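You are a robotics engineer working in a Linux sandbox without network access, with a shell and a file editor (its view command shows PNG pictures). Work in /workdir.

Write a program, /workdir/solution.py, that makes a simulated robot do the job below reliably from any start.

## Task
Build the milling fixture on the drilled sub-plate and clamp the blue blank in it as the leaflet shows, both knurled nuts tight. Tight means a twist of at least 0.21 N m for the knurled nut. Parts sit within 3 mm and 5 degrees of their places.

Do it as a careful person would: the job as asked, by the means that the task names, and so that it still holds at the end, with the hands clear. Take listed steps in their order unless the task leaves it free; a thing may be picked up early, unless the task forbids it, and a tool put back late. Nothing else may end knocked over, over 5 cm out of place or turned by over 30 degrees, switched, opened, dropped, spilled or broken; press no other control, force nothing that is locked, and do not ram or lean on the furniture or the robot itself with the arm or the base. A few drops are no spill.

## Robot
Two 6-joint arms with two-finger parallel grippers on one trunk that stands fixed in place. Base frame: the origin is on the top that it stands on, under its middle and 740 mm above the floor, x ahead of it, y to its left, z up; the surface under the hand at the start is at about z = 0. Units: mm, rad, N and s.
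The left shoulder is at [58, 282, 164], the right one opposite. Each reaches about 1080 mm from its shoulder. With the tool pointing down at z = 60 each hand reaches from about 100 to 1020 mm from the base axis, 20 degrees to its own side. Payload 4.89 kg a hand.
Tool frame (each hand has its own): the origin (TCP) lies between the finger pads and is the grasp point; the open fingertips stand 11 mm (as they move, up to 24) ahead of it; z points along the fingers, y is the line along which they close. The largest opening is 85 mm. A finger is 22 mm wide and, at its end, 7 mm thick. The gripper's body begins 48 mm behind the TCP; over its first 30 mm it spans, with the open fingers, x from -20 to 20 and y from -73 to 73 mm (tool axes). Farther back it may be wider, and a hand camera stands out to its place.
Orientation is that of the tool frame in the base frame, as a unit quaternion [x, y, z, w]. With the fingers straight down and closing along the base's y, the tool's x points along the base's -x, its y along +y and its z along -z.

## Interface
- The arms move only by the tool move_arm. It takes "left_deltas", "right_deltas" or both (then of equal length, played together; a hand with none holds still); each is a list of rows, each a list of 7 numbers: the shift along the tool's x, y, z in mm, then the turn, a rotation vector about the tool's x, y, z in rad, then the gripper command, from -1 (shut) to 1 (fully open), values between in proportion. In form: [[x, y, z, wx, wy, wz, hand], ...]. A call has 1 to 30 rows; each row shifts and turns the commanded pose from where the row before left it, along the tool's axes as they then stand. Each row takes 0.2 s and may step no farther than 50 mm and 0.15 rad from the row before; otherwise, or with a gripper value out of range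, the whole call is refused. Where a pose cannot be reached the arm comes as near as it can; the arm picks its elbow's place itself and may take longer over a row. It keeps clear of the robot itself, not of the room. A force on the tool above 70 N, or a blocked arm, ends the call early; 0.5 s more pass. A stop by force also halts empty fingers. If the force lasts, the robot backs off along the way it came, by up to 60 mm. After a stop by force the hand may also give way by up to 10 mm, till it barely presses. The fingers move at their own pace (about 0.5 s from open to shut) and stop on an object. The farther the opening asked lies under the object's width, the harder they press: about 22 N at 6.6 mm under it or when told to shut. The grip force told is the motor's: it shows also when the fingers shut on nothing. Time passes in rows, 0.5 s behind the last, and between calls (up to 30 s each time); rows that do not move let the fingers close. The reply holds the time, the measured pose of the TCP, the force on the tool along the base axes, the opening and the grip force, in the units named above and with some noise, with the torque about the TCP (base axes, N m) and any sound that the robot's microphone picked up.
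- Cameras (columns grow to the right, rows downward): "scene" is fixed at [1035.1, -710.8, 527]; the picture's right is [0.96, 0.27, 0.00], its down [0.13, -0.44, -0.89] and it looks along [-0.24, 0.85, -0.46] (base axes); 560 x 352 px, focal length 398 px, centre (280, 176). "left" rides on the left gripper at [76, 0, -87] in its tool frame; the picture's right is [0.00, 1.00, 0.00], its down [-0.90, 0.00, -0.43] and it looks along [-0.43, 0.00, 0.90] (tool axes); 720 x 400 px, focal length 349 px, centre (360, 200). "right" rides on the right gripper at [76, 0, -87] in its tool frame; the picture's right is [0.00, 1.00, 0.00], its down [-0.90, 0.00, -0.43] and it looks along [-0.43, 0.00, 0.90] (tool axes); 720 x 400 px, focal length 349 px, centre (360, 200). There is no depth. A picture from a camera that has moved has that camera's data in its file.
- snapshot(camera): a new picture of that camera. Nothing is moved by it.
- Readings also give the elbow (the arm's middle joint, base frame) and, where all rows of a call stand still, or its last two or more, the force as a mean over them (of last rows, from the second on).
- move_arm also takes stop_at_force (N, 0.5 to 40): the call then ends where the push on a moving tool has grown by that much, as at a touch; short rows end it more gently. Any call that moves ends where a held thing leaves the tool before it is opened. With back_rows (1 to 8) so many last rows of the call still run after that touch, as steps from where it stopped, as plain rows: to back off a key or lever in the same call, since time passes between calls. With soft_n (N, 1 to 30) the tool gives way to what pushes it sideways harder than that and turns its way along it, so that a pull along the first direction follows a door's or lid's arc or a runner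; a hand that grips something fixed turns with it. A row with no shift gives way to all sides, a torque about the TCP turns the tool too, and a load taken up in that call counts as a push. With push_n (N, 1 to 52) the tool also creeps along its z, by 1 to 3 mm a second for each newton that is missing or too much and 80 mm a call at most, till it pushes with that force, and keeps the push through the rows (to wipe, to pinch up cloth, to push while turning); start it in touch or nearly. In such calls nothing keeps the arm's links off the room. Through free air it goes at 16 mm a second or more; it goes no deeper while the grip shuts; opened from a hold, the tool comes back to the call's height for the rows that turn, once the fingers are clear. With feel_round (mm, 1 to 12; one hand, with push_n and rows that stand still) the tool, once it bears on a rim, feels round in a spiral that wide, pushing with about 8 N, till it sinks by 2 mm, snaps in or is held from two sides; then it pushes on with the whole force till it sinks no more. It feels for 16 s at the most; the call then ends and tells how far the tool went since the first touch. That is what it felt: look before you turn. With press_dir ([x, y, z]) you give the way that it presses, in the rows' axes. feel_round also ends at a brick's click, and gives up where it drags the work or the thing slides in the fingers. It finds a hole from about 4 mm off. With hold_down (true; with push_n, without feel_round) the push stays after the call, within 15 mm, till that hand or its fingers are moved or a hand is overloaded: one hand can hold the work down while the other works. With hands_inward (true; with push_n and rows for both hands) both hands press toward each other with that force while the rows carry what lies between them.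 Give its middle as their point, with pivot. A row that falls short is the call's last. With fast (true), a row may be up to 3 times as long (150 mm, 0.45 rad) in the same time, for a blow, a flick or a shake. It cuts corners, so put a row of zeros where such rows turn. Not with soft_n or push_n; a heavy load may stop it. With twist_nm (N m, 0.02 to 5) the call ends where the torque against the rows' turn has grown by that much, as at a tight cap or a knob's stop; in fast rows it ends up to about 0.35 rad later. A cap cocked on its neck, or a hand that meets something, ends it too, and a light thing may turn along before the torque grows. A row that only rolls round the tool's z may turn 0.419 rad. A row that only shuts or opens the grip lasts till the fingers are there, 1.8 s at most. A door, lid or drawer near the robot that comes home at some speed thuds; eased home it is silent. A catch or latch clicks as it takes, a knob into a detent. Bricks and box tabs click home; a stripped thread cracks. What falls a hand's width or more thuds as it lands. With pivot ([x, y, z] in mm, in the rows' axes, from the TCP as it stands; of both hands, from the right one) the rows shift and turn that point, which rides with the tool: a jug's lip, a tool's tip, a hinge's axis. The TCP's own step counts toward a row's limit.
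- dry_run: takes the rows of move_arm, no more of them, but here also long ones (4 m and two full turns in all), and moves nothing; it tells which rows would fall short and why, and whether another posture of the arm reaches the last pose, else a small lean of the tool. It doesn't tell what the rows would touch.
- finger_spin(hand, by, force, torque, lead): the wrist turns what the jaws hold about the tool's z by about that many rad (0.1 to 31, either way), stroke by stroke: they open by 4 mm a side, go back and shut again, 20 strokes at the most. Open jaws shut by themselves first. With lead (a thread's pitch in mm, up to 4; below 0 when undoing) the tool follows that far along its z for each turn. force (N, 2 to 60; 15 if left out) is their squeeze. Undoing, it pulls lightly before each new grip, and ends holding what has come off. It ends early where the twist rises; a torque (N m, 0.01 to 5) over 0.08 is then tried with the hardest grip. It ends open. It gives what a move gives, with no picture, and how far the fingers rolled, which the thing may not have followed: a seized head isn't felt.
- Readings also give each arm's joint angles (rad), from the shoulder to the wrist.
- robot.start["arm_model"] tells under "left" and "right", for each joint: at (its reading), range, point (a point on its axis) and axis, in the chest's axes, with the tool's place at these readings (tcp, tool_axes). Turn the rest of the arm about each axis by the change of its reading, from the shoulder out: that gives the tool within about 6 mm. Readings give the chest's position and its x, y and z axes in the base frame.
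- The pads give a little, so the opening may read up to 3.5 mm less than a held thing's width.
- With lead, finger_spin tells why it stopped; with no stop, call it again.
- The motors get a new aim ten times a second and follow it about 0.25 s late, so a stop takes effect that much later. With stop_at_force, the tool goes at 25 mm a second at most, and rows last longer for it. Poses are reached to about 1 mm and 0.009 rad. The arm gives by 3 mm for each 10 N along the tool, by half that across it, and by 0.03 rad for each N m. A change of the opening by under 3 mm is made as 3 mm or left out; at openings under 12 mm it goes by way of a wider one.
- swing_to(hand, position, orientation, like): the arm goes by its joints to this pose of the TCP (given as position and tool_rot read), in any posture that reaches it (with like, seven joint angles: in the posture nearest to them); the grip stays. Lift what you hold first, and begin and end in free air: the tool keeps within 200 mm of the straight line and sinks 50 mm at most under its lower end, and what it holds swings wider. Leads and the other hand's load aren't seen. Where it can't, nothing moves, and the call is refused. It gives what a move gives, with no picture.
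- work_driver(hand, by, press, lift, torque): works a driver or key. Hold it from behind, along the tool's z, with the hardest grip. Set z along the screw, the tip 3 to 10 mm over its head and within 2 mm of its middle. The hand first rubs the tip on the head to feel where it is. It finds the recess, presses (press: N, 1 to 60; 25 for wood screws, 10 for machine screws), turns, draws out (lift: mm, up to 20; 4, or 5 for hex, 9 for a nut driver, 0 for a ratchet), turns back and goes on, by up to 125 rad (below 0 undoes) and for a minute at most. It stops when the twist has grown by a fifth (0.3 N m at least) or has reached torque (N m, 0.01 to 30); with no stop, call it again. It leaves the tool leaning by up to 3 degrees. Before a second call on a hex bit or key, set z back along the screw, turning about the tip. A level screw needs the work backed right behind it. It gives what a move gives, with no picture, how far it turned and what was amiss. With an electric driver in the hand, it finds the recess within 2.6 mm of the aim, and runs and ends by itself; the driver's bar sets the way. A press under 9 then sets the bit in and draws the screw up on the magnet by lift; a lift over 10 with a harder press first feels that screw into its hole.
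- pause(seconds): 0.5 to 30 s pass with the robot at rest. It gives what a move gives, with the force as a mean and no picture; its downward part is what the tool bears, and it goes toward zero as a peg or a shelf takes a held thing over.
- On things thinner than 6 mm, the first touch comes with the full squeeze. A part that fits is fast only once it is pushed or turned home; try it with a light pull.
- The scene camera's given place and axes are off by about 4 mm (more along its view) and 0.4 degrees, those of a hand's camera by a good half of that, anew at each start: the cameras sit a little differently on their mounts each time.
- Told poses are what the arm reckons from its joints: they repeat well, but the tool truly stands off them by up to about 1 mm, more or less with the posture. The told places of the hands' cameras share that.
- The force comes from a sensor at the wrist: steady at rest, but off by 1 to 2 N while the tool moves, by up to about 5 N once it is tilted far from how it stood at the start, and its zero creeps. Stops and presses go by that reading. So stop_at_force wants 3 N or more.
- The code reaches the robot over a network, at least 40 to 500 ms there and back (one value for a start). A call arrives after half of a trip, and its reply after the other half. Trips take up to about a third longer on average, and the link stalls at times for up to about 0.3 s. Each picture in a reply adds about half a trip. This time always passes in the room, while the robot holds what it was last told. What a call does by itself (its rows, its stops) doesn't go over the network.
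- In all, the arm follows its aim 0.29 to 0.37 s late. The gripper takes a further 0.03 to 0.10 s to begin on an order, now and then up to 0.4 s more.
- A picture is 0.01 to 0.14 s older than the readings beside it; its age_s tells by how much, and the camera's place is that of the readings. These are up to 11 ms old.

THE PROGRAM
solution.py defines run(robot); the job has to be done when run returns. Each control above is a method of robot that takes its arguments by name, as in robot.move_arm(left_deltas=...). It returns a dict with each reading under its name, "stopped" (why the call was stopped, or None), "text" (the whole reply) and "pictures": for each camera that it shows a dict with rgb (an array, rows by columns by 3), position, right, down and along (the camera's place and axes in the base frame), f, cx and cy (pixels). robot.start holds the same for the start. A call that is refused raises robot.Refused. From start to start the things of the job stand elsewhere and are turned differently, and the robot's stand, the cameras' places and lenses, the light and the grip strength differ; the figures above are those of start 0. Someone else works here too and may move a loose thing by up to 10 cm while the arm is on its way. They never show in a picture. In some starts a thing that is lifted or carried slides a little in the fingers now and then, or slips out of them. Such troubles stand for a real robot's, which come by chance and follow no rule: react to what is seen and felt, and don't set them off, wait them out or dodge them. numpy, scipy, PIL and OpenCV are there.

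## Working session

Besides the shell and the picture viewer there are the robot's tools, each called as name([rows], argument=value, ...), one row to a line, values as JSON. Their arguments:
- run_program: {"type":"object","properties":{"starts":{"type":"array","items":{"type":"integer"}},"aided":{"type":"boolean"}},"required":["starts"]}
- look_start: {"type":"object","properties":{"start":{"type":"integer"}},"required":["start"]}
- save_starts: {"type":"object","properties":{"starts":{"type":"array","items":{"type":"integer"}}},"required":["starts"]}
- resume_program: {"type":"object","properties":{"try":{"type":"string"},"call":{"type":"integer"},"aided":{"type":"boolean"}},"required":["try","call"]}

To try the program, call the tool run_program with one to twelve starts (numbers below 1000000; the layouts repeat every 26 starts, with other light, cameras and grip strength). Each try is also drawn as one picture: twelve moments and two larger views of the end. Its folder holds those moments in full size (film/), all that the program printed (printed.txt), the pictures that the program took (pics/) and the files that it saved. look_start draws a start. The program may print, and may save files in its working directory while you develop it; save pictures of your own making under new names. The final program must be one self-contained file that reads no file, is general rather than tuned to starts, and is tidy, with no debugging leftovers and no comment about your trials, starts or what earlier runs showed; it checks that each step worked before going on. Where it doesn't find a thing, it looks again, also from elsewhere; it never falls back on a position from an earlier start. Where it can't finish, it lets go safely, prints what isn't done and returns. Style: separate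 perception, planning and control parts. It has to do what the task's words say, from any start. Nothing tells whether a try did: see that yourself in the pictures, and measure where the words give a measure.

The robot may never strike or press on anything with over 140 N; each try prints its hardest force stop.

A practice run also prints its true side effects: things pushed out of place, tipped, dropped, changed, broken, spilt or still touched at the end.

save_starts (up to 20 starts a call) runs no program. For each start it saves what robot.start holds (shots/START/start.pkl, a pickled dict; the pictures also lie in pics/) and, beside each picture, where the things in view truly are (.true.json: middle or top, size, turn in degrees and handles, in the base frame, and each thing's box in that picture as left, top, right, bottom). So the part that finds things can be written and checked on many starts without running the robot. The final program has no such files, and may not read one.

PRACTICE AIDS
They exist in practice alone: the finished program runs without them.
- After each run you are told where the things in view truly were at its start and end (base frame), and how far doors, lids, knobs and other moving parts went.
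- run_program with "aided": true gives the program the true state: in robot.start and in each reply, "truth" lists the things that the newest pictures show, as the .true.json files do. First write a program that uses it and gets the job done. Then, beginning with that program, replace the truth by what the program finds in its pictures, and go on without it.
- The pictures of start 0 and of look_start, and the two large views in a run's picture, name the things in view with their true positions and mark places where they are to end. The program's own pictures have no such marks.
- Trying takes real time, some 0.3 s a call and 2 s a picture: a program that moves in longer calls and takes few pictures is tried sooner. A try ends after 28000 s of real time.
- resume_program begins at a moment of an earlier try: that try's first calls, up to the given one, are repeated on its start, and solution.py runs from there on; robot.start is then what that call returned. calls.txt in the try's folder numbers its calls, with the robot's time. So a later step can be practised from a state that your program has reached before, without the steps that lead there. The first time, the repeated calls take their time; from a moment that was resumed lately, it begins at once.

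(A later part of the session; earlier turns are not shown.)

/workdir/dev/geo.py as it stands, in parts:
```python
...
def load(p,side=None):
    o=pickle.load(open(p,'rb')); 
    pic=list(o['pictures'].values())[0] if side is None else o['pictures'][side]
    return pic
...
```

run_program(starts=[27,28,29,30,32,33,34,35,36], aided=true)

```text
start 27: the program ran to its end; ended at 30 s after 23 calls; force stops 0; side effects: none; picture: runs/004_start27/film.png
truly, at the start (base frame, mm): heel post middle [815.0, -256.0, 34.0], turned -180.0 degrees; heel post middle [815.0, -212.0, 34.0], turned -180.0 degrees; locating pin middle [815.0, -168.0, 26.0], turned -180.0 degrees; locating pin middle [815.0, -124.0, 26.0], turned -180.0 degrees; rest button middle [865.0, -256.0, 18.0], turned -180.0 degrees; rest button middle [865.0, -212.0, 18.0], turned -180.0 degrees; rest button middle [865.0, -168.0, 18.0], turned -180.0 degrees; milling blank middle [973.0, 156.0, 12.0], turned 102.0 degrees; strap clamp middle [706.0, 395.0, 6.0], turned 58.0 degrees; thick washer middle [934.0, 335.0, 4.0], turned 163.0 degrees; strap clamp middle [723.0, 273.0, 6.0], turned 85.0 degrees; thick washer middle [981.0, 397.0, 4.0], turned 173.0 degrees; knurled nut middle [825.0, 389.0, 9.0], turned 167.0 degrees; knurled nut middle [829.0, 442.0, 9.0], turned -173.0 degrees; leaflet middle [565.0, 113.0, 133.0], turned 91.0 degrees
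truly, at the end (base frame, mm): heel post middle [815.0, -256.0, 34.0], turned -180.0 degrees; heel post middle [815.0, -212.0, 34.0], turned -180.0 degrees; locating pin middle [815.0, -168.0, 26.0], turned -180.0 degrees; locating pin middle [815.0, -124.0, 26.0], turned -180.0 degrees; rest button middle [865.0, -256.0, 18.0], turned -180.0 degrees; rest button middle [865.0, -212.0, 18.0], turned -180.0 degrees; rest button middle [865.0, -168.0, 18.0], turned -180.0 degrees; milling blank middle [973.0, 156.0, 12.0], turned 102.0 degrees; strap clamp middle [706.0, 395.0, 6.0], turned 58.0 degrees; thick washer middle [934.0, 335.0, 4.0], turned 163.0 degrees; strap clamp middle [723.0, 273.0, 6.0], turned 85.0 degrees; thick washer middle [981.0, 397.0, 4.0], turned 173.0 degrees; knurled nut middle [825.0, 389.0, 9.0], turned 167.0 degrees; knurled nut middle [829.0, 442.0, 9.0], turned -173.0 degrees; leaflet middle [565.0, 113.0, 133.0], turned 91.0 degrees
left go [612.5 231.6 400. ] -> [612.1 231.1 399.7] err [0. 0. 0.] f [ 0.1 -0.7 -0.3] gap 85.2 None t 1.2 []
left go [480 110 480] -> [479.4 110.  480.2] err [ 0.002 -0.004  0.   ] f [ 0.4 -0.1 -0.2] gap 85.2 None t 2.9 []
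left go [560 330 400] -> [559.9 330.5 400.4] err [-0.004  0.002  0.   ] f [-0.3 -0.7  0. ] gap 85.2 None t 5.3 []
left go [700 330 300] -> [699.9 330.4 300.5] err [ 0.     0.004 -0.002] f [0.2 0.2 0.1] gap 85.2 None t 7.2 []
left go [860 330 300] -> [859.4 329.8 300.3] err [0.    0.002 0.   ] f [-0.5 -0.7  0.1] gap 85.2 None t 9.2 []
left go [810 110 300] -> [809.3 109.3 300.2] err [0.002 0.    0.   ] f [-0.1 -0.2 -0.5] gap 85.2 None t 11.6 []
left go [830 110 200] -> [829.9 110.2 200.4] err [0.    0.002 0.   ] f [ 0.1 -0.5  0.1] gap 85.2 None t 13.3 []
left go [830 110 200] -> [829.8 109.9 200.2] err [0.0002 0.0028 0.0004] f [ 0.3 -0.2  0.6] gap 85.2 None t 16.4 []
left go [830 110 200] -> [829.9 109.8 200.5] err [-0.0015  0.0013 -0.0004] f [-0.1 -0.3  0. ] gap 85.2 None t 21.8 []
left go [800 330 330] -> [799.9 329.5 330.9] err [ 0.002 -0.004 -0.002] f [ 0.2 -0.7 -0.5] gap 85.2 None t 24.9 []
right go [ 653.2 -281.9  320. ] -> [ 653.3 -281.8  320.3] err [0. 0. 0.] f [ 0.3  0.1 -0.3] gap 85.2 None t 26.1 []
right go [ 820 -190  300] -> [ 819.9 -189.4  299.3] err [-0.002  0.002  0.   ] f [ 0.4  0.2 -0.3] gap 85.2 None t 27.8 []
right go [ 830 -190  140] -> [ 830.1 -190.2  139.6] err [0.    0.002 0.   ] f [-0.3  0.1  0.3] gap 85.2 None t 29.7 []

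start 28: the program ran to its end; ended at 38 s after 23 calls; force stops 0; side effects: none; picture: runs/004_start28/film.png
truly, at the start (base frame, mm): heel post middle [815.0, -256.0, 34.0], turned -180.0 degrees; heel post middle [815.0, -212.0, 34.0], turned -180.0 degrees; locating pin middle [815.0, -168.0, 26.0], turned -180.0 degrees; locating pin middle [815.0, -124.0, 26.0], turned -180.0 degrees; rest button middle [865.0, -256.0, 18.0], turned -180.0 degrees; rest button middle [865.0, -212.0, 18.0], turned -180.0 degrees; rest button middle [865.0, -168.0, 18.0], turned -180.0 degrees; milling blank middle [1019.0, 117.0, 12.0], turned 89.0 degrees; strap clamp middle [611.0, 284.0, 6.0], turned 53.0 degrees; thick washer middle [981.0, 224.0, 4.0], turned 170.0 degrees; strap clamp middle [816.0, 387.0, 6.0], turned 95.0 degrees; thick washer middle [964.0, 386.0, 4.0], turned 155.0 degrees; knurled nut middle [942.0, 329.0, 9.0], turned -172.0 degrees; knurled nut middle [983.0, 442.0, 9.0], turned -144.0 degrees; leaflet middle [550.0, -20.0, 133.0], turned 78.0 degrees
truly, at the end (base frame, mm): heel post middle [815.0, -256.0, 34.0], turned -180.0 degrees; heel post middle [815.0, -212.0, 34.0], turned -180.0 degrees; locating pin middle [815.0, -168.0, 26.0], turned -180.0 degrees; locating pin middle [815.0, -124.0, 26.0], turned -180.0 degrees; rest button middle [865.0, -256.0, 18.0], turned -180.0 degrees; rest button middle [865.0, -212.0, 18.0], turned -180.0 degrees; rest button middle [865.0, -168.0, 18.0], turned -180.0 degrees; milling blank middle [1019.0, 117.0, 12.0], turned 89.0 degrees; strap clamp middle [611.0, 284.0, 6.0], turned 53.0 degrees; thick washer middle [981.0, 224.0, 4.0], turned 170.0 degrees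; strap clamp middle [816.0, 387.0, 6.0], turned 95.0 degrees; thick washer middle [964.0, 386.0, 4.0], turned 155.0 degrees; knurled nut middle [942.0, 329.0, 9.0], turned -172.0 degrees; knurled nut middle [983.0, 442.0, 9.0], turned -144.0 degrees; leaflet middle [550.0, -20.0, 133.0], turned 78.0 degrees
left go [563.9 251.7 400. ] -> [564.  251.8 400.1] err [0. 0. 0.] f [ 0.   0.6 -0.1] gap 85.3 None t 1.3 []
left go [480 110 480] -> [479.9 110.5 480.2] err [ 0.002 -0.002  0.   ] f [0.  0.  0.2] gap 85.3 None t 3.4 []
left go [560 330 400] -> [559.7 330.4 400.3] err [-0.004  0.002  0.   ] f [-0.2  0.1  0.3] gap 85.3 None t 6.4 []
left go [700 330 300] -> [699.9 330.5 300.2] err [0.    0.004 0.   ] f [0.1 0.  0.1] gap 85.3 None t 9.2 []
left go [860 330 300] -> [859.7 330.4 300.2] err [0.    0.002 0.   ] f [-0.4  0.  -0.3] gap 85.3 None t 11.9 []
left go [810 110 300] -> [810.1 109.9 299.9] err [0.002 0.    0.   ] f [-0.4  0.3  0.1] gap 85.3 None t 15.1 []
left go [830 110 200] -> [829.4 110.6 200.5] err [0.    0.002 0.   ] f [-0.1  0.   0. ] gap 85.3 None t 17.6 []
left go [830 110 200] -> [829.7 109.9 200.4] err [0.0002 0.0028 0.0004] f [-0.1 -0.3 -0.1] gap 85.3 None t 21.5 []
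left go [830 110 200] -> [829.8 109.8 199.9] err [-0.0015  0.0013 -0.0004] f [-0.3  0.4  0.2] gap 85.3 None t 27.4 []
left go [800 330 330] -> [799.9 330.7 330.3] err [ 0.    -0.002  0.   ] f [ 0.3 -0.3 -0.3] gap 85.3 None t 31.2 []
right go [ 653.3 -281.9  320. ] -> [ 653.3 -281.7  319.7] err [0. 0. 0.] f [-0.3 -0.2 -0.5] gap 85.3 None t 32.7 []
right go [ 820 -190  300] -> [ 819.8 -189.7  299.9] err [-0.002  0.002  0.   ] f [0.5 0.5 0.2] gap 85.3 None t 34.8 []
right go [ 830 -190  140] -> [ 829.7 -190.3  140.3] err [0.    0.002 0.   ] f [0.  0.3 1.1] gap 85.3 None t 37.7 []

start 29: the program ran to its end; ended at 35 s after 23 calls; force stops 0; side effects: none; picture: runs/004_start29/film.png
truly, at the start (base frame, mm): heel post middle [815.0, -256.0, 34.0], turned -180.0 degrees; heel post middle [815.0, -212.0, 34.0], turned -180.0 degrees; locating pin middle [815.0, -168.0, 26.0], turned -180.0 degrees; locating pin middle [815.0, -124.0, 26.0], turned -180.0 degrees; rest button middle [865.0, -256.0, 18.0], turned -180.0 degrees; rest button middle [865.0, -212.0, 18.0], turned -180.0 degrees; rest button middle [865.0, -168.0, 18.0], turned -180.0 degrees; milling blank middle [1003.0, 89.0, 12.0], turned 79.0 degrees; strap clamp middle [734.0, 387.0, 6.0], turned 105.0 degrees; thick washer middle [867.0, 330.0, 4.0], turned -165.0 degrees; strap clamp middle [797.0, 420.0, 6.0], turned 97.0 degrees; thick washer middle [937.0, 317.0, 4.0], turned 176.0 degrees; knurled nut middle [959.0, 250.0, 9.0], turned -144.0 degrees; knurled nut middle [971.0, 429.0, 9.0], turned -178.0 degrees; calculator middle [500.0, 580.0, 10.0], turned 76.0 degrees; leaflet middle [574.0, 6.0, 133.0], turned 72.0 degrees
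truly, at the end (base frame, mm): heel post middle [815.0, -256.0, 34.0], turned -180.0 degrees; heel post middle [815.0, -212.0, 34.0], turned -180.0 degrees; locating pin middle [815.0, -168.0, 26.0], turned -180.0 degrees; locating pin middle [815.0, -124.0, 26.0], turned -180.0 degrees; rest button middle [865.0, -256.0, 18.0], turned -180.0 degrees; rest button middle [865.0, -212.0, 18.0], turned -180.0 degrees; rest button middle [865.0, -168.0, 18.0], turned -180.0 degrees; milling blank middle [1003.0, 89.0, 12.0], turned 79.0 degrees; strap clamp middle [734.0, 387.0, 6.0], turned 105.0 degrees; thick washer middle [867.0, 330.0, 4.0], turned -165.0 degrees; strap clamp middle [797.0, 420.0, 6.0], turned 97.0 degrees; thick washer middle [937.0, 317.0, 4.0], turned 176.0 degrees; knurled nut middle [959.0, 250.0, 9.0], turned -144.0 degrees; knurled nut middle [971.0, 429.0, 9.0], turned -178.0 degrees; leaflet middle [574.0, 6.0, 133.0], turned 72.0 degrees; calculator middle [500.0, 580.0, 10.0], turned 76.0 degrees
left go [494.5 721.7 400. ] -> [493.7 721.8 399.6] err [-0.002  0.004  0.   ] f [-0.1 -1.   0.6] gap 85.1 None t 1.7 []
left go [480 110 480] -> [491.9 635.1 411.3] err [ 0.002  0.    -0.002] f [ 0.1 -0.8  1. ] gap 85.1 None t 3.2 []
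left go [560 330 400] -> [545.7 784.4 355.6] err [0. 0. 0.] f [ 0.5 -0.6  0.1] gap 85.1 None t 6.1 []
left go [700 330 300] -> [553.3 782.8 348.4] err [ 0.004 -0.002  0.   ] f [-0.7 -0.3  1. ] gap 85.1 None t 8.0 []
left go [860 330 300] -> [554.9 782.6 347.4] err [ 0.004 -0.004  0.   ] f [-0.8 -0.4  0.9] gap 85.1 None t 10.0 []
left go [810 110 300] -> [522.1 640.6 346.4] err [ 0.006 -0.008 -0.002] f [ 0.2 -0.3  0.6] gap 85.1 None t 12.8 []
left go [830 110 200] -> [542.2 642.7 247.4] err [-0.006 -0.01   0.   ] f [ 0.  -0.3  0.7] gap 85.1 None t 15.4 []
left go [830 110 200] -> [542.2 642.7 247.1] err [ 0.0036 -0.011  -1.2942] f [ 0.3 -0.1  0.6] gap 85.1 None t 17.6 []
left go [830 110 200] -> [542.2 642.6 247. ] err [-0.002  -0.0124 -1.2976] f [ 0.3 -1.   0. ] gap 85.1 None t 23.4 []
left go [800 330 330] -> [637.  684.8 308.5] err [ 0.0048 -0.012  -2.0333] f [ 0.1 -1.1  0. ] gap 85.1 None t 26.6 []
right go [ 653.3 -281.6  320. ] -> [ 653.  -282.1  320.4] err [0. 0. 0.] f [-0.2 -0.1 -0.1] gap 85.1 None t 28.0 []
right go [ 820 -190  300] -> [ 819.6 -191.1  301. ] err [0. 0. 0.] f [ 0.  -0.4 -0.4] gap 85.1 None t 30.8 []
right go [ 830 -190  140] -> [ 830.4 -190.2  140.7] err [0. 0. 0.] f [-0.1 -0.3  0.2] gap 85.1 None t 34.2 []

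start 30: the program ran to its end; ended at 29 s after 23 calls; force stops 0; side effects: none; picture: runs/004_start30/film.png
truly, at the start (base frame, mm): heel post middle [815.0, -256.0, 34.0], turned -180.0 degrees; heel post middle [815.0, -212.0, 34.0], turned -180.0 degrees; locating pin middle [815.0, -168.0, 26.0], turned -180.0 degrees; locating pin middle [815.0, -124.0, 26.0], turned -180.0 degrees; rest button middle [865.0, -256.0, 18.0], turned -180.0 degrees; rest button middle [865.0, -212.0, 18.0], turned -180.0 degrees; rest button middle [865.0, -168.0, 18.0], turned -180.0 degrees; milling blank middle [951.0, 30.0, 12.0], turned 93.0 degrees; strap clamp middle [743.0, 327.0, 6.0], turned 68.0 degrees; thick washer middle [969.0, 312.0, 4.0], turned 158.0 degrees; strap clamp middle [824.0, 360.0, 6.0], turned 114.0 degrees; thick washer middle [913.0, 304.0, 4.0], turned -159.0 degrees; knurled nut middle [931.0, 366.0, 9.0], turned 170.0 degrees; knurled nut middle [1032.0, 332.0, 9.0], turned -174.0 degrees; leaflet middle [551.0, 34.0, 133.0], turned 107.0 degrees; leaflet middle [214.0, 110.0, 133.0], turned -90.0 degrees
truly, at the end (base frame, mm): heel post middle [815.0, -256.0, 34.0], turned -180.0 degrees; heel post middle [815.0, -212.0, 34.0], turned -180.0 degrees; locating pin middle [815.0, -168.0, 26.0], turned -180.0 degrees; locating pin middle [815.0, -124.0, 26.0], turned -180.0 degrees; rest button middle [865.0, -256.0, 18.0], turned -180.0 degrees; rest button middle [865.0, -212.0, 18.0], turned -180.0 degrees; rest button middle [865.0, -168.0, 18.0], turned -180.0 degrees; milling blank middle [951.0, 30.0, 12.0], turned 93.0 degrees; strap clamp middle [743.0, 327.0, 6.0], turned 68.0 degrees; thick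 washer middle [969.0, 312.0, 4.0], turned 158.0 degrees; strap clamp middle [824.0, 360.0, 6.0], turned 114.0 degrees; thick washer middle [913.0, 304.0, 4.0], turned -159.0 degrees; knurled nut middle [931.0, 366.0, 9.0], turned 170.0 degrees; knurled nut middle [1032.0, 332.0, 9.0], turned -174.0 degrees; leaflet middle [551.0, 34.0, 133.0], turned 107.0 degrees
left go [494.7 264.  400. ] -> [494.2 263.8 400.4] err [-0.    -0.002  0.   ] f [ 0.  -0.4 -0.2] gap 85.2 None t 1.1 []
left go [480 110 480] -> [479.6 110.2 479.9] err [ 0.004 -0.004 -0.004] f [-0.1  0.1 -0.2] gap 85.2 None t 2.6 []
left go [560 330 400] -> [559.9 330.7 400.3] err [-0.004  0.    -0.006] f [ 0.1 -0.5  0.2] gap 85.2 None t 5.0 []
left go [700 330 300] -> [699.9 329.8 299.7] err [ 0.002  0.004 -0.004] f [-0.3 -0.3  0.2] gap 85.2 None t 6.9 []
left go [860 330 300] -> [859.8 329.4 300.6] err [ 0.002  0.    -0.004] f [-0.6 -0.6  0. ] gap 85.2 None t 8.7 []
left go [810 110 300] -> [810.3 109.1 300.2] err [ 0.002 -0.002 -0.004] f [-0.4 -0.2  0.2] gap 85.2 None t 11.0 []
left go [830 110 200] -> [830.1 110.4 199.8] err [ 0.     0.    -0.004] f [-0.1 -0.3  0.1] gap 85.2 None t 12.7 []
left go [830 110 200] -> [830.  110.3 199.9] err [ 0.0013 -0.0015  0.0032] f [ 0.   0.1 -0.3] gap 85.2 None t 15.8 []
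left go [830 110 200] -> [830.1 110.3 200.2] err [-0.0015  0.0013 -0.0017] f [-0.2  0.   0. ] gap 85.2 None t 20.9 []
left go [800 330 330] -> [800.  330.2 331. ] err [ 0.    -0.002  0.   ] f [-0.2 -0.2 -0.1] gap 85.2 None t 24.0 []
right go [ 653.6 -281.6  320. ] -> [ 653.5 -281.4  320.2] err [0. 0. 0.] f [ 0.3 -0.3 -0.3] gap 85.2 None t 25.1 []
right go [ 820 -190  300] -> [ 819.7 -189.8  299.4] err [0.    0.002 0.   ] f [-0.1 -0.6 -0.2] gap 85.2 None t 26.8 []
right go [ 830 -190  140] -> [ 830.  -190.7  140.3] err [0.002 0.    0.   ] f [ 0.1 -0.2  0.8] gap 85.2 None t 28.7 []

start 32: the program ran to its end; ended at 32 s after 23 calls; force stops 0; side effects: none; picture: runs/004_start32/film.png
truly, at the start (base frame, mm): heel post middle [815.0, -256.0, 34.0], turned -180.0 degrees; heel post middle [815.0, -212.0, 34.0], turned -180.0 degrees; locating pin middle [815.0, -168.0, 26.0], turned -180.0 degrees; locating pin middle [815.0, -124.0, 26.0], turned -180.0 degrees; rest button middle [865.0, -256.0, 18.0], turned -180.0 degrees; rest button middle [865.0, -212.0, 18.0], turned -180.0 degrees; rest button middle [865.0, -168.0, 18.0], turned -180.0 degrees; milling blank middle [985.0, 13.0, 12.0], turned 128.0 degrees; strap clamp middle [744.0, 370.0, 6.0], turned 98.0 degrees; thick washer middle [800.0, 318.0, 4.0], turned 161.0 degrees; strap clamp middle [801.0, 395.0, 6.0], turned 100.0 degrees; thick washer middle [893.0, 402.0, 4.0], turned -142.0 degrees; knurled nut middle [939.0, 331.0, 9.0], turned 166.0 degrees; knurled nut middle [957.0, 438.0, 9.0], turned -175.0 degrees; leaflet middle [515.0, 18.0, 133.0], turned 82.0 degrees
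truly, at the end (base frame, mm): heel post middle [815.0, -256.0, 34.0], turned -180.0 degrees; heel post middle [815.0, -212.0, 34.0], turned -180.0 degrees; locating pin middle [815.0, -168.0, 26.0], turned -180.0 degrees; locating pin middle [815.0, -124.0, 26.0], turned -180.0 degrees; rest button middle [865.0, -256.0, 18.0], turned -180.0 degrees; rest button middle [865.0, -212.0, 18.0], turned -180.0 degrees; rest button middle [865.0, -168.0, 18.0], turned -180.0 degrees; milling blank middle [985.0, 13.0, 12.0], turned 128.0 degrees; strap clamp middle [744.0, 370.0, 6.0], turned 98.0 degrees; strap clamp middle [801.0, 395.0, 6.0], turned 100.0 degrees; thick washer middle [893.0, 402.0, 4.0], turned -142.0 degrees; knurled nut middle [939.0, 331.0, 9.0], turned 166.0 degrees; knurled nut middle [957.0, 438.0, 9.0], turned -175.0 degrees; leaflet middle [515.0, 18.0, 133.0], turned 82.0 degrees
left go [553.2 313.8 400. ] -> [553.2 313.7 400.1] err [0. 0. 0.] f [-0.2  0.2 -0.3] gap 85.2 None t 0.9 []
left go [480 110 480] -> [479.4 109.5 479.8] err [ 0.004 -0.002  0.   ] f [-0.1  0.4  0.1] gap 85.2 None t 2.9 []
left go [560 330 400] -> [559.7 330.4 399.8] err [-0.004  0.002  0.   ] f [-0.1 -0.2  0.1] gap 85.2 None t 5.2 []
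left go [700 330 300] -> [699.6 329.9 299.6] err [0.    0.004 0.   ] f [0.1 0.  0.3] gap 85.2 None t 7.1 []
left go [860 330 300] -> [859.6 330.5 299.9] err [0.    0.002 0.   ] f [-0.1  0.   0.3] gap 85.2 None t 9.1 []
left go [810 110 300] -> [810.6 111.1 299.5] err [0. 0. 0.] f [0.1 0.4 0.4] gap 85.2 None t 12.4 []
left go [830 110 200] -> [830.7 109.7 200.3] err [0. 0. 0.] f [-0.2  0.5  0.4] gap 85.2 None t 15.0 []
left go [830 110 200] -> [830.6 109.7 200. ] err [0.0018 0.0041 0.0032] f [-0.1  0.1  0.4] gap 85.2 None t 18.1 []
left go [830 110 200] -> [830.7 109.5 200.3] err [-0.0015  0.0013 -0.0004] f [-0.1  0.1  0.3] gap 85.2 None t 23.4 []
left go [800 330 330] -> [799.6 329.4 330.9] err [-0.004 -0.004 -0.002] f [ 0.  -0.2 -0.4] gap 85.2 None t 26.6 []
right go [ 653.3 -282.1  320. ] -> [ 653.2 -281.7  320.7] err [-0.    -0.002  0.   ] f [ 0.3  0.  -0.1] gap 85.2 None t 27.7 []
right go [ 820 -190  300] -> [ 819.9 -189.   299.6] err [-0.002  0.002  0.   ] f [-0.2  0.2  0.3] gap 85.2 None t 29.4 []
right go [ 830 -190  140] -> [ 829.8 -190.   140.4] err [ 0.     0.002 -0.002] f [0.4 0.6 0.9] gap 85.2 None t 31.3 []

start 33: the program ran to its end; ended at 31 s after 23 calls; force stops 0; side effects: none; picture: runs/004_start33/film.png
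truly, at the start (base frame, mm): heel post middle [815.0, -256.0, 34.0], turned -180.0 degrees; heel post middle [815.0, -212.0, 34.0], turned -180.0 degrees; locating pin middle [815.0, -168.0, 26.0], turned -180.0 degrees; locating pin middle [815.0, -124.0, 26.0], turned -180.0 degrees; rest button middle [865.0, -256.0, 18.0], turned -180.0 degrees; rest button middle [865.0, -212.0, 18.0], turned -180.0 degrees; rest button middle [865.0, -168.0, 18.0], turned -180.0 degrees; milling blank middle [960.0, 73.0, 12.0], turned 97.0 degrees; strap clamp middle [627.0, 344.0, 6.0], turned 99.0 degrees; thick washer middle [953.0, 317.0, 4.0], turned -172.0 degrees; strap clamp middle [741.0, 301.0, 6.0], turned 82.0 degrees; thick washer middle [980.0, 391.0, 4.0], turned -142.0 degrees; knurled nut middle [965.0, 257.0, 9.0], turned 179.0 degrees; knurled nut middle [818.0, 453.0, 9.0], turned 163.0 degrees; leaflet middle [620.0, -17.0, 133.0], turned 88.0 degrees; leaflet middle [214.0, 110.0, 133.0], turned -90.0 degrees
truly, at the end (base frame, mm): heel post middle [815.0, -256.0, 34.0], turned -180.0 degrees; heel post middle [815.0, -212.0, 34.0], turned -180.0 degrees; locating pin middle [815.0, -168.0, 26.0], turned -180.0 degrees; locating pin middle [815.0, -124.0, 26.0], turned -180.0 degrees; rest button middle [865.0, -256.0, 18.0], turned -180.0 degrees; rest button middle [865.0, -212.0, 18.0], turned -180.0 degrees; rest button middle [865.0, -168.0, 18.0], turned -180.0 degrees; milling blank middle [960.0, 73.0, 12.0], turned 97.0 degrees; strap clamp middle [627.0, 344.0, 6.0], turned 99.0 degrees; thick washer middle [953.0, 317.0, 4.0], turned -172.0 degrees; strap clamp middle [741.0, 301.0, 6.0], turned 82.0 degrees; thick washer middle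 [980.0, 391.0, 4.0], turned -142.0 degrees; knurled nut middle [965.0, 257.0, 9.0], turned 179.0 degrees; knurled nut middle [818.0, 453.0, 9.0], turned 163.0 degrees; leaflet middle [620.0, -17.0, 133.0], turned 88.0 degrees
left go [530.4 181.2 400. ] -> [530.6 181.1 399.4] err [-0.    -0.002  0.   ] f [ 0.5  0.6 -0.6] gap 85.2 None t 1.0 []
left go [480 110 480] -> [480.4 109.7 479.6] err [ 0.002 -0.004 -0.002] f [ 0.   0.2 -0.7] gap 85.2 None t 2.5 []
left go [560 330 400] -> [559.6 330.4 399.8] err [-0.004  0.    -0.002] f [-0.1 -0.3  0. ] gap 85.2 None t 5.1 []
left go [700 330 300] -> [700.  330.3 300.4] err [ 0.     0.002 -0.002] f [ 0.2  0.1 -0.2] gap 85.2 None t 7.1 []
left go [860 330 300] -> [860.1 329.9 300.5] err [ 0.     0.    -0.002] f [ 0.2 -0.3 -0.3] gap 85.2 None t 9.4 []
left go [810 110 300] -> [809.9 110.  300.5] err [ 0.002 -0.002  0.   ] f [-0.1  0.7 -0.6] gap 85.2 None t 11.9 []
left go [830 110 200] -> [830.6 110.  201. ] err [ 0.     0.    -0.002] f [-0.2  0.3  0. ] gap 85.2 None t 13.9 []
left go [830 110 200] -> [830.4 109.8 200.4] err [0.     0.     0.0032] f [ 0.4  0.4 -0.6] gap 85.2 None t 17.3 []
left go [830 110 200] -> [830.5 109.7 200.7] err [-0.0015  0.0013  0.0024] f [ 0.2  0.6 -0.5] gap 85.2 None t 22.6 []
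left go [800 330 330] -> [799.6 330.1 330.4] err [-0.002 -0.004  0.002] f [-0.1  0.3 -0.3] gap 85.2 None t 26.0 []
right go [ 653.6 -282.   320. ] -> [ 653.5 -281.7  320.5] err [0. 0. 0.] f [-0.2  0.  -1.4] gap 85.2 None t 27.2 []
right go [ 820 -190  300] -> [ 819.2 -189.4  300. ] err [-0.002  0.002  0.   ] f [ 0.   0.3 -0.6] gap 85.2 None t 29.1 []
right go [ 830 -190  140] -> [ 830.  -189.7  140.4] err [0.    0.002 0.   ] f [ 0.1  0.2 -0.4] gap 85.2 None t 31.1 []

start 34: the program ran to its end; ended at 30 s after 23 calls; force stops 0; side effects: none; picture: runs/004_start34/film.png
truly, at the start (base frame, mm): heel post middle [815.0, -256.0, 34.0], turned -180.0 degrees; heel post middle [815.0, -212.0, 34.0], turned -180.0 degrees; locating pin middle [815.0, -168.0, 26.0], turned -180.0 degrees; locating pin middle [815.0, -124.0, 26.0], turned -180.0 degrees; rest button middle [865.0, -256.0, 18.0], turned -180.0 degrees; rest button middle [865.0, -212.0, 18.0], turned -180.0 degrees; rest button middle [865.0, -168.0, 18.0], turned -180.0 degrees; milling blank middle [1001.0, 38.0, 12.0], turned 80.0 degrees; strap clamp middle [740.0, 361.0, 6.0], turned 75.0 degrees; thick washer middle [886.0, 357.0, 4.0], turned -150.0 degrees; strap clamp middle [823.0, 364.0, 6.0], turned 78.0 degrees; thick washer middle [941.0, 423.0, 4.0], turned 165.0 degrees; knurled nut middle [942.0, 314.0, 9.0], turned -177.0 degrees; knurled nut middle [988.0, 400.0, 9.0], turned -177.0 degrees; calculator middle [500.0, 580.0, 10.0], turned 76.0 degrees; notebook middle [220.0, 580.0, 7.0], turned -82.0 degrees
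truly, at the end (base frame, mm): heel post middle [815.0, -256.0, 34.0], turned -180.0 degrees; heel post middle [815.0, -212.0, 34.0], turned -180.0 degrees; locating pin middle [815.0, -168.0, 26.0], turned -180.0 degrees; locating pin middle [815.0, -124.0, 26.0], turned -180.0 degrees; rest button middle [865.0, -256.0, 18.0], turned -180.0 degrees; rest button middle [865.0, -212.0, 18.0], turned -180.0 degrees; rest button middle [865.0, -168.0, 18.0], turned -180.0 degrees; milling blank middle [1001.0, 38.0, 12.0], turned 80.0 degrees; strap clamp middle [740.0, 361.0, 6.0], turned 75.0 degrees; thick washer middle [886.0, 357.0, 4.0], turned -150.0 degrees; strap clamp middle [823.0, 364.0, 6.0], turned 78.0 degrees; thick washer middle [941.0, 423.0, 4.0], turned 165.0 degrees; knurled nut middle [942.0, 314.0, 9.0], turned -177.0 degrees; knurled nut middle [988.0, 400.0, 9.0], turned -177.0 degrees; calculator middle [500.0, 580.0, 10.0], turned 76.0 degrees
left go [463.2 733.2 400. ] -> [462.5 732.9 400. ] err [-0.     0.002 -0.   ] f [ 0.2  0.2 -0.1] gap 85.2 None t 1.6 []
left go [480 110 480] -> [465.7 629.3 413. ] err [ 0.    -0.002  0.   ] f [ 0.4  0.1 -0.1] gap 85.2 None t 3.1 []
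left go [560 330 400] -> [531.5 812.4 345.6] err [ 0.    -0.002  0.   ] f [-0.1 -0.4  0.3] gap 85.2 None t 5.9 []
left go [700 330 300] -> [538.6 810.9 338.3] err [ 0.    -0.002  0.   ] f [0.  0.1 0.2] gap 85.2 None t 7.5 []
left go [860 330 300] -> [540.8 810.7 337.5] err [ 0.004 -0.008  0.   ] f [0.1 0.  0.1] gap 85.2 None t 9.2 []
left go [810 110 300] -> [500.6 636.3 337.1] err [ 0.002 -0.012  0.   ] f [ 0.2  0.2 -0.3] gap 85.2 None t 11.8 []
left go [830 110 200] -> [520.7 638.8 237.7] err [-0.004 -0.01   0.002] f [-0.1  0.1  0.5] gap 85.2 None t 13.9 []
left go [830 110 200] -> [520.7 638.8 237.7] err [ 0.0053 -0.0096 -1.2982] f [0.1 0.2 0.3] gap 85.2 None t 15.9 []
left go [830 110 200] -> [521.  638.6 237.5] err [-3.0000e-04 -1.3700e-02 -1.2937e+00] f [-0.1  0.2  0.5] gap 85.2 None t 21.3 []
left go [800 330 330] -> [634.  688.6 310.3] err [ 0.0047 -0.0093 -1.9046] f [-0.1  0.2 -0.1] gap 85.2 None t 24.0 []
right go [ 653.7 -282.   320. ] -> [ 653.1 -282.2  320.6] err [ 0.    -0.002  0.   ] f [ 0.2 -0.3 -0.5] gap 85.2 None t 25.1 []
right go [ 820 -190  300] -> [ 819.4 -190.   300.4] err [-0.002  0.002  0.   ] f [ 0.1 -0.7  0.2] gap 85.2 None t 26.9 []
right go [ 830 -190  140] -> [ 829.9 -189.8  140.2] err [0. 0. 0.] f [0.4 0.  0.2] gap 85.2 None t 29.2 []

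start 35: the program ran to its end; ended at 31 s after 23 calls; force stops 0; side effects: none; picture: runs/004_start35/film.png
truly, at the start (base frame, mm): heel post middle [815.0, -256.0, 34.0], turned -180.0 degrees; heel post middle [815.0, -212.0, 34.0], turned -180.0 degrees; locating pin middle [815.0, -168.0, 26.0], turned -180.0 degrees; locating pin middle [815.0, -124.0, 26.0], turned -180.0 degrees; rest button middle [865.0, -256.0, 18.0], turned -180.0 degrees; rest button middle [865.0, -212.0, 18.0], turned -180.0 degrees; rest button middle [865.0, -168.0, 18.0], turned -180.0 degrees; milling blank middle [1011.0, 159.0, 12.0], turned 109.0 degrees; strap clamp middle [735.0, 345.0, 6.0], turned 102.0 degrees; thick washer middle [806.0, 307.0, 4.0], turned 164.0 degrees; strap clamp middle [824.0, 393.0, 6.0], turned 97.0 degrees; thick washer middle [910.0, 401.0, 4.0], turned -177.0 degrees; knurled nut middle [965.0, 327.0, 9.0], turned 166.0 degrees; knurled nut middle [900.0, 461.0, 9.0], turned 165.0 degrees; leaflet middle [543.0, 19.0, 133.0], turned 99.0 degrees; leaflet middle [214.0, 110.0, 133.0], turned -90.0 degrees
truly, at the end (base frame, mm): heel post middle [815.0, -256.0, 34.0], turned -180.0 degrees; heel post middle [815.0, -212.0, 34.0], turned -180.0 degrees; locating pin middle [815.0, -168.0, 26.0], turned -180.0 degrees; locating pin middle [815.0, -124.0, 26.0], turned -180.0 degrees; rest button middle [865.0, -256.0, 18.0], turned -180.0 degrees; rest button middle [865.0, -212.0, 18.0], turned -180.0 degrees; rest button middle [865.0, -168.0, 18.0], turned -180.0 degrees; milling blank middle [1011.0, 159.0, 12.0], turned 109.0 degrees; strap clamp middle [735.0, 345.0, 6.0], turned 102.0 degrees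; thick washer middle [806.0, 307.0, 4.0], turned 164.0 degrees; strap clamp middle [824.0, 393.0, 6.0], turned 97.0 degrees; thick washer middle [910.0, 401.0, 4.0], turned -177.0 degrees; knurled nut middle [965.0, 327.0, 9.0], turned 166.0 degrees; knurled nut middle [900.0, 461.0, 9.0], turned 165.0 degrees; leaflet middle [543.0, 19.0, 133.0], turned 99.0 degrees
left go [504.4 246.2 400. ] -> [504.4 246.3 399.7] err [ 0.    -0.002  0.   ] f [ 0.3 -1.4 -0.2] gap 85.1 None t 1.2 []
left go [480 110 480] -> [480.  110.1 480. ] err [ 0.004 -0.002  0.   ] f [-0.5  0.1  0.5] gap 85.1 None t 2.7 []
left go [560 330 400] -> [559.4 330.7 400.4] err [-0.004  0.002  0.   ] f [-0.1 -0.4  0.3] gap 85.1 None t 5.2 []
left go [700 330 300] -> [700.  330.5 299.6] err [0.    0.004 0.   ] f [ 0.6 -0.3 -0.6] gap 85.1 None t 7.2 []
left go [860 330 300] -> [859.3 330.2 300.5] err [0.    0.002 0.   ] f [ 0.1 -0.3 -0.1] gap 85.1 None t 9.2 []
left go [810 110 300] -> [809.8 110.4 300.2] err [0.002 0.    0.   ] f [ 0.3  0.5 -0.3] gap 85.1 None t 11.6 []
left go [830 110 200] -> [829.8 110.7 200.1] err [0.    0.002 0.   ] f [-0.1 -0.7 -0.3] gap 85.1 None t 13.4 []
left go [830 110 200] -> [830.1 109.9 200. ] err [-0.0013  0.0015  0.006 ] f [ 0.2 -0.2 -0.2] gap 85.1 None t 16.7 []
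left go [830 110 200] -> [830.2 109.8 200. ] err [-0.0015  0.0013 -0.0017] f [-0.2 -0.5 -0.6] gap 85.1 None t 22.0 []
left go [800 330 330] -> [800.  330.1 331.2] err [-0.006  0.    -0.004] f [0.4 0.2 0.1] gap 85.1 None t 25.2 []
right go [ 653.1 -281.8  320. ] -> [ 653.2 -281.8  319.7] err [ 0.    -0.002  0.   ] f [ 0.4 -0.1 -0.8] gap 85.1 None t 26.4 []
right go [ 820 -190  300] -> [ 819.8 -189.4  299.3] err [-0.002  0.004  0.   ] f [ 0.4  0.  -0.5] gap 85.1 None t 28.2 []
right go [ 830 -190  140] -> [ 830.7 -189.5  140. ] err [0.    0.002 0.   ] f [-0.1 -0.2  0.1] gap 85.1 None t 30.3 []

start 36: the program ran to its end; ended at 40 s after 23 calls; force stops 0; side effects: none; picture: runs/004_start36/film.png
truly, at the start (base frame, mm): heel post middle [815.0, -256.0, 34.0], turned -180.0 degrees; heel post middle [815.0, -212.0, 34.0], turned -180.0 degrees; locating pin middle [815.0, -168.0, 26.0], turned -180.0 degrees; locating pin middle [815.0, -124.0, 26.0], turned -180.0 degrees; rest button middle [865.0, -256.0, 18.0], turned -180.0 degrees; rest button middle [865.0, -212.0, 18.0], turned -180.0 degrees; rest button middle [865.0, -168.0, 18.0], turned -180.0 degrees; milling blank middle [967.0, 17.0, 12.0], turned 92.0 degrees; strap clamp middle [753.0, 384.0, 6.0], turned 76.0 degrees; thick washer middle [927.0, 302.0, 4.0], turned 149.0 degrees; strap clamp middle [815.0, 335.0, 6.0], turned 90.0 degrees; thick washer middle [858.0, 356.0, 4.0], turned 157.0 degrees; knurled nut middle [979.0, 287.0, 9.0], turned -150.0 degrees; knurled nut middle [859.0, 464.0, 9.0], turned -178.0 degrees; leaflet middle [624.0, 82.0, 133.0], turned 85.0 degrees; leaflet middle [214.0, 110.0, 133.0], turned -90.0 degrees
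truly, at the end (base frame, mm): heel post middle [815.0, -256.0, 34.0], turned -180.0 degrees; heel post middle [815.0, -212.0, 34.0], turned -180.0 degrees; locating pin middle [815.0, -168.0, 26.0], turned -180.0 degrees; locating pin middle [815.0, -124.0, 26.0], turned -180.0 degrees; rest button middle [865.0, -256.0, 18.0], turned -180.0 degrees; rest button middle [865.0, -212.0, 18.0], turned -180.0 degrees; rest button middle [865.0, -168.0, 18.0], turned -180.0 degrees; milling blank middle [967.0, 17.0, 12.0], turned 92.0 degrees; strap clamp middle [753.0, 384.0, 6.0], turned 76.0 degrees; thick washer middle [927.0, 302.0, 4.0], turned 149.0 degrees; strap clamp middle [815.0, 335.0, 6.0], turned 90.0 degrees; thick washer middle [858.0, 356.0, 4.0], turned 157.0 degrees; knurled nut middle [979.0, 287.0, 9.0], turned -150.0 degrees; knurled nut middle [859.0, 464.0, 9.0], turned -178.0 degrees; leaflet middle [624.0, 82.0, 133.0], turned 85.0 degrees
left go [503.5 247.7 400. ] -> [503.3 247.9 400. ] err [0. 0. 0.] f [ 0.2 -0.2 -0.1] gap 85.2 None t 1.1 []
left go [480 110 480] -> [478.9 109.8 480. ] err [ 0.004 -0.002  0.   ] f [-0.1  0.1 -0.2] gap 85.2 None t 3.0 []
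left go [560 330 400] -> [559.4 331.  399.8] err [-0.004  0.002  0.   ] f [ 0.1 -0.3  0.1] gap 85.2 None t 6.4 []
left go [700 330 300] -> [699.6 330.9 299.8] err [0.    0.004 0.   ] f [-0.1  0.2  0.3] gap 85.2 None t 9.2 []
left go [860 330 300] -> [859.5 329.8 300.5] err [0.    0.002 0.   ] f [0.1 0.1 0.1] gap 85.2 None t 12.1 []
left go [810 110 300] -> [809.3 109.9 300. ] err [0.004 0.    0.   ] f [ 0.2 -0.2  0. ] gap 85.2 None t 15.4 []
left go [830 110 200] -> [829.4 110.1 200.4] err [0.    0.002 0.   ] f [-0.1 -0.3  0.1] gap 85.2 None t 18.0 []
left go [830 110 200] -> [829.6 110.6 199.9] err [0.0015 0.0013 0.0032] f [ 0.  -0.1  0.4] gap 85.2 None t 22.2 []
left go [830 110 200] -> [829.7 110.5 200.2] err [-0.0031  0.0026 -0.0017] f [ 0.  -0.1  0. ] gap 85.2 None t 28.3 []
left go [800 330 330] -> [799.8 330.4 330.3] err [-0.004 -0.004  0.006] f [ 0.2 -0.3 -0.2] gap 85.2 None t 32.4 []
right go [ 653.3 -281.7  320. ] -> [ 653.5 -281.6  320. ] err [ 0.    -0.002  0.   ] f [-0.2 -0.3 -0.8] gap 85.2 None t 34.0 []
right go [ 820 -190  300] -> [ 820.6 -189.6  300.1] err [-0.004  0.002  0.004] f [0.1 0.2 0.2] gap 85.2 None t 36.2 []
right go [ 830 -190  140] -> [ 830.5 -190.2  140.5] err [-0.004  0.002  0.004] f [-0.1 -0.3  0.2] gap 85.2 None t 39.1 []
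```

```bash
cd /workdir; python3 -c "
import pickle
for s in (29,34,27):
  for k in (0,4):
    o=pickle.load(open(f'runs/004_start{s}/s{k}.pkl','rb'))
    print(s,o['left_joint angles'],o['left_elbow'],o['left_position'])
print(o['text'][-600:]); print([k for k in o])
"
```

```text
Traceback (most recent call last):
  File "<string>", line 6, in <module>
    print(s,o['left_joint angles'],o['left_elbow'],o['left_position'])
            ~^^^^^^^^^^^^^^^^^^^^^
KeyError: 'left_joint angles'
```

look_start(start=29)

```text
t: 0.0
left_position: [494.5, 721.7, 255.0]
left_tool_rot: [0.0, 1.0, 0.0, 0.0]
left_force: [0.0, 0.0, 0.0]
left_wrist_torque: [0.0, 0.0, 0.0]
left_finger_gap: 85.1
left_finger_force: 0.1
left_joint angles: [2.791, -1.599, 0.0, 1.101, -0.497, 1.571, 2.791]
left_elbow: [457.0, 571.9, 152.1]
right_position: [653.3, -281.6, 271.8]
right_tool_rot: [0.0, 1.0, 0.0, 0.0]
right_force: [0.0, 0.0, 0.0]
right_wrist_torque: [0.0, 0.0, 0.0]
right_finger_gap: 85.1
right_finger_force: 0.1
right_joint angles: [0.007, 0.255, 0.0, 1.473, 1.728, 1.571, 0.007]
right_elbow: [167.2, -411.9, 575.1]
chest position: [0.1, 0.0, 163.9]
chest axes: [[1.0, 0.0, 0.0], [0.0, 1.0, 0.0], [0.0, 0.0, 1.0]]
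pictures: runs/005_start29/pics/000_scene.png, runs/005_start29/pics/000_right.png, runs/005_start29/pics/000_left.png
```

View /workdir/runs/004_start29/film.png

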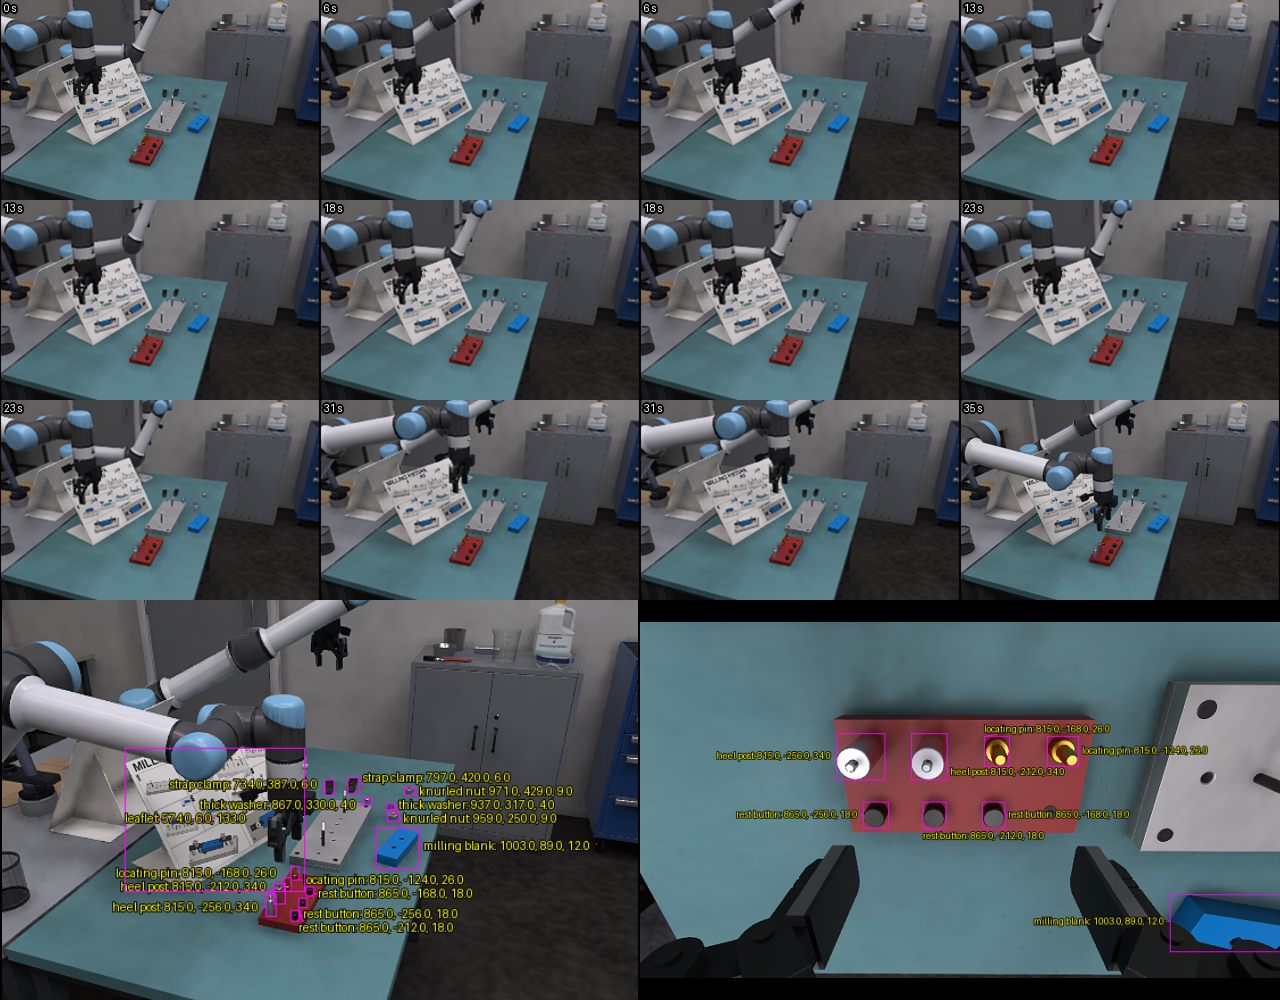

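```bash
cd /workdir; python3 -c "
import pickle
o=pickle.load(open(f'runs/004_start29/s0.pkl','rb'))
print([k for k in o]); print(o['text'])
from PIL import Image
W=Image.new('RGB',(720*3,1200))
for j,s in enumerate((27,33,36)):
  for i,k in enumerate((0,2,4)): W.paste(Image.open(f'runs/004_start{s}/s{k}.png'),(i*720,j*400))
W.save('/workdir/pics/m.png')
"
```

```text
['stopped', 'text', 'taken', 'truth', 'pictures']
taken
```

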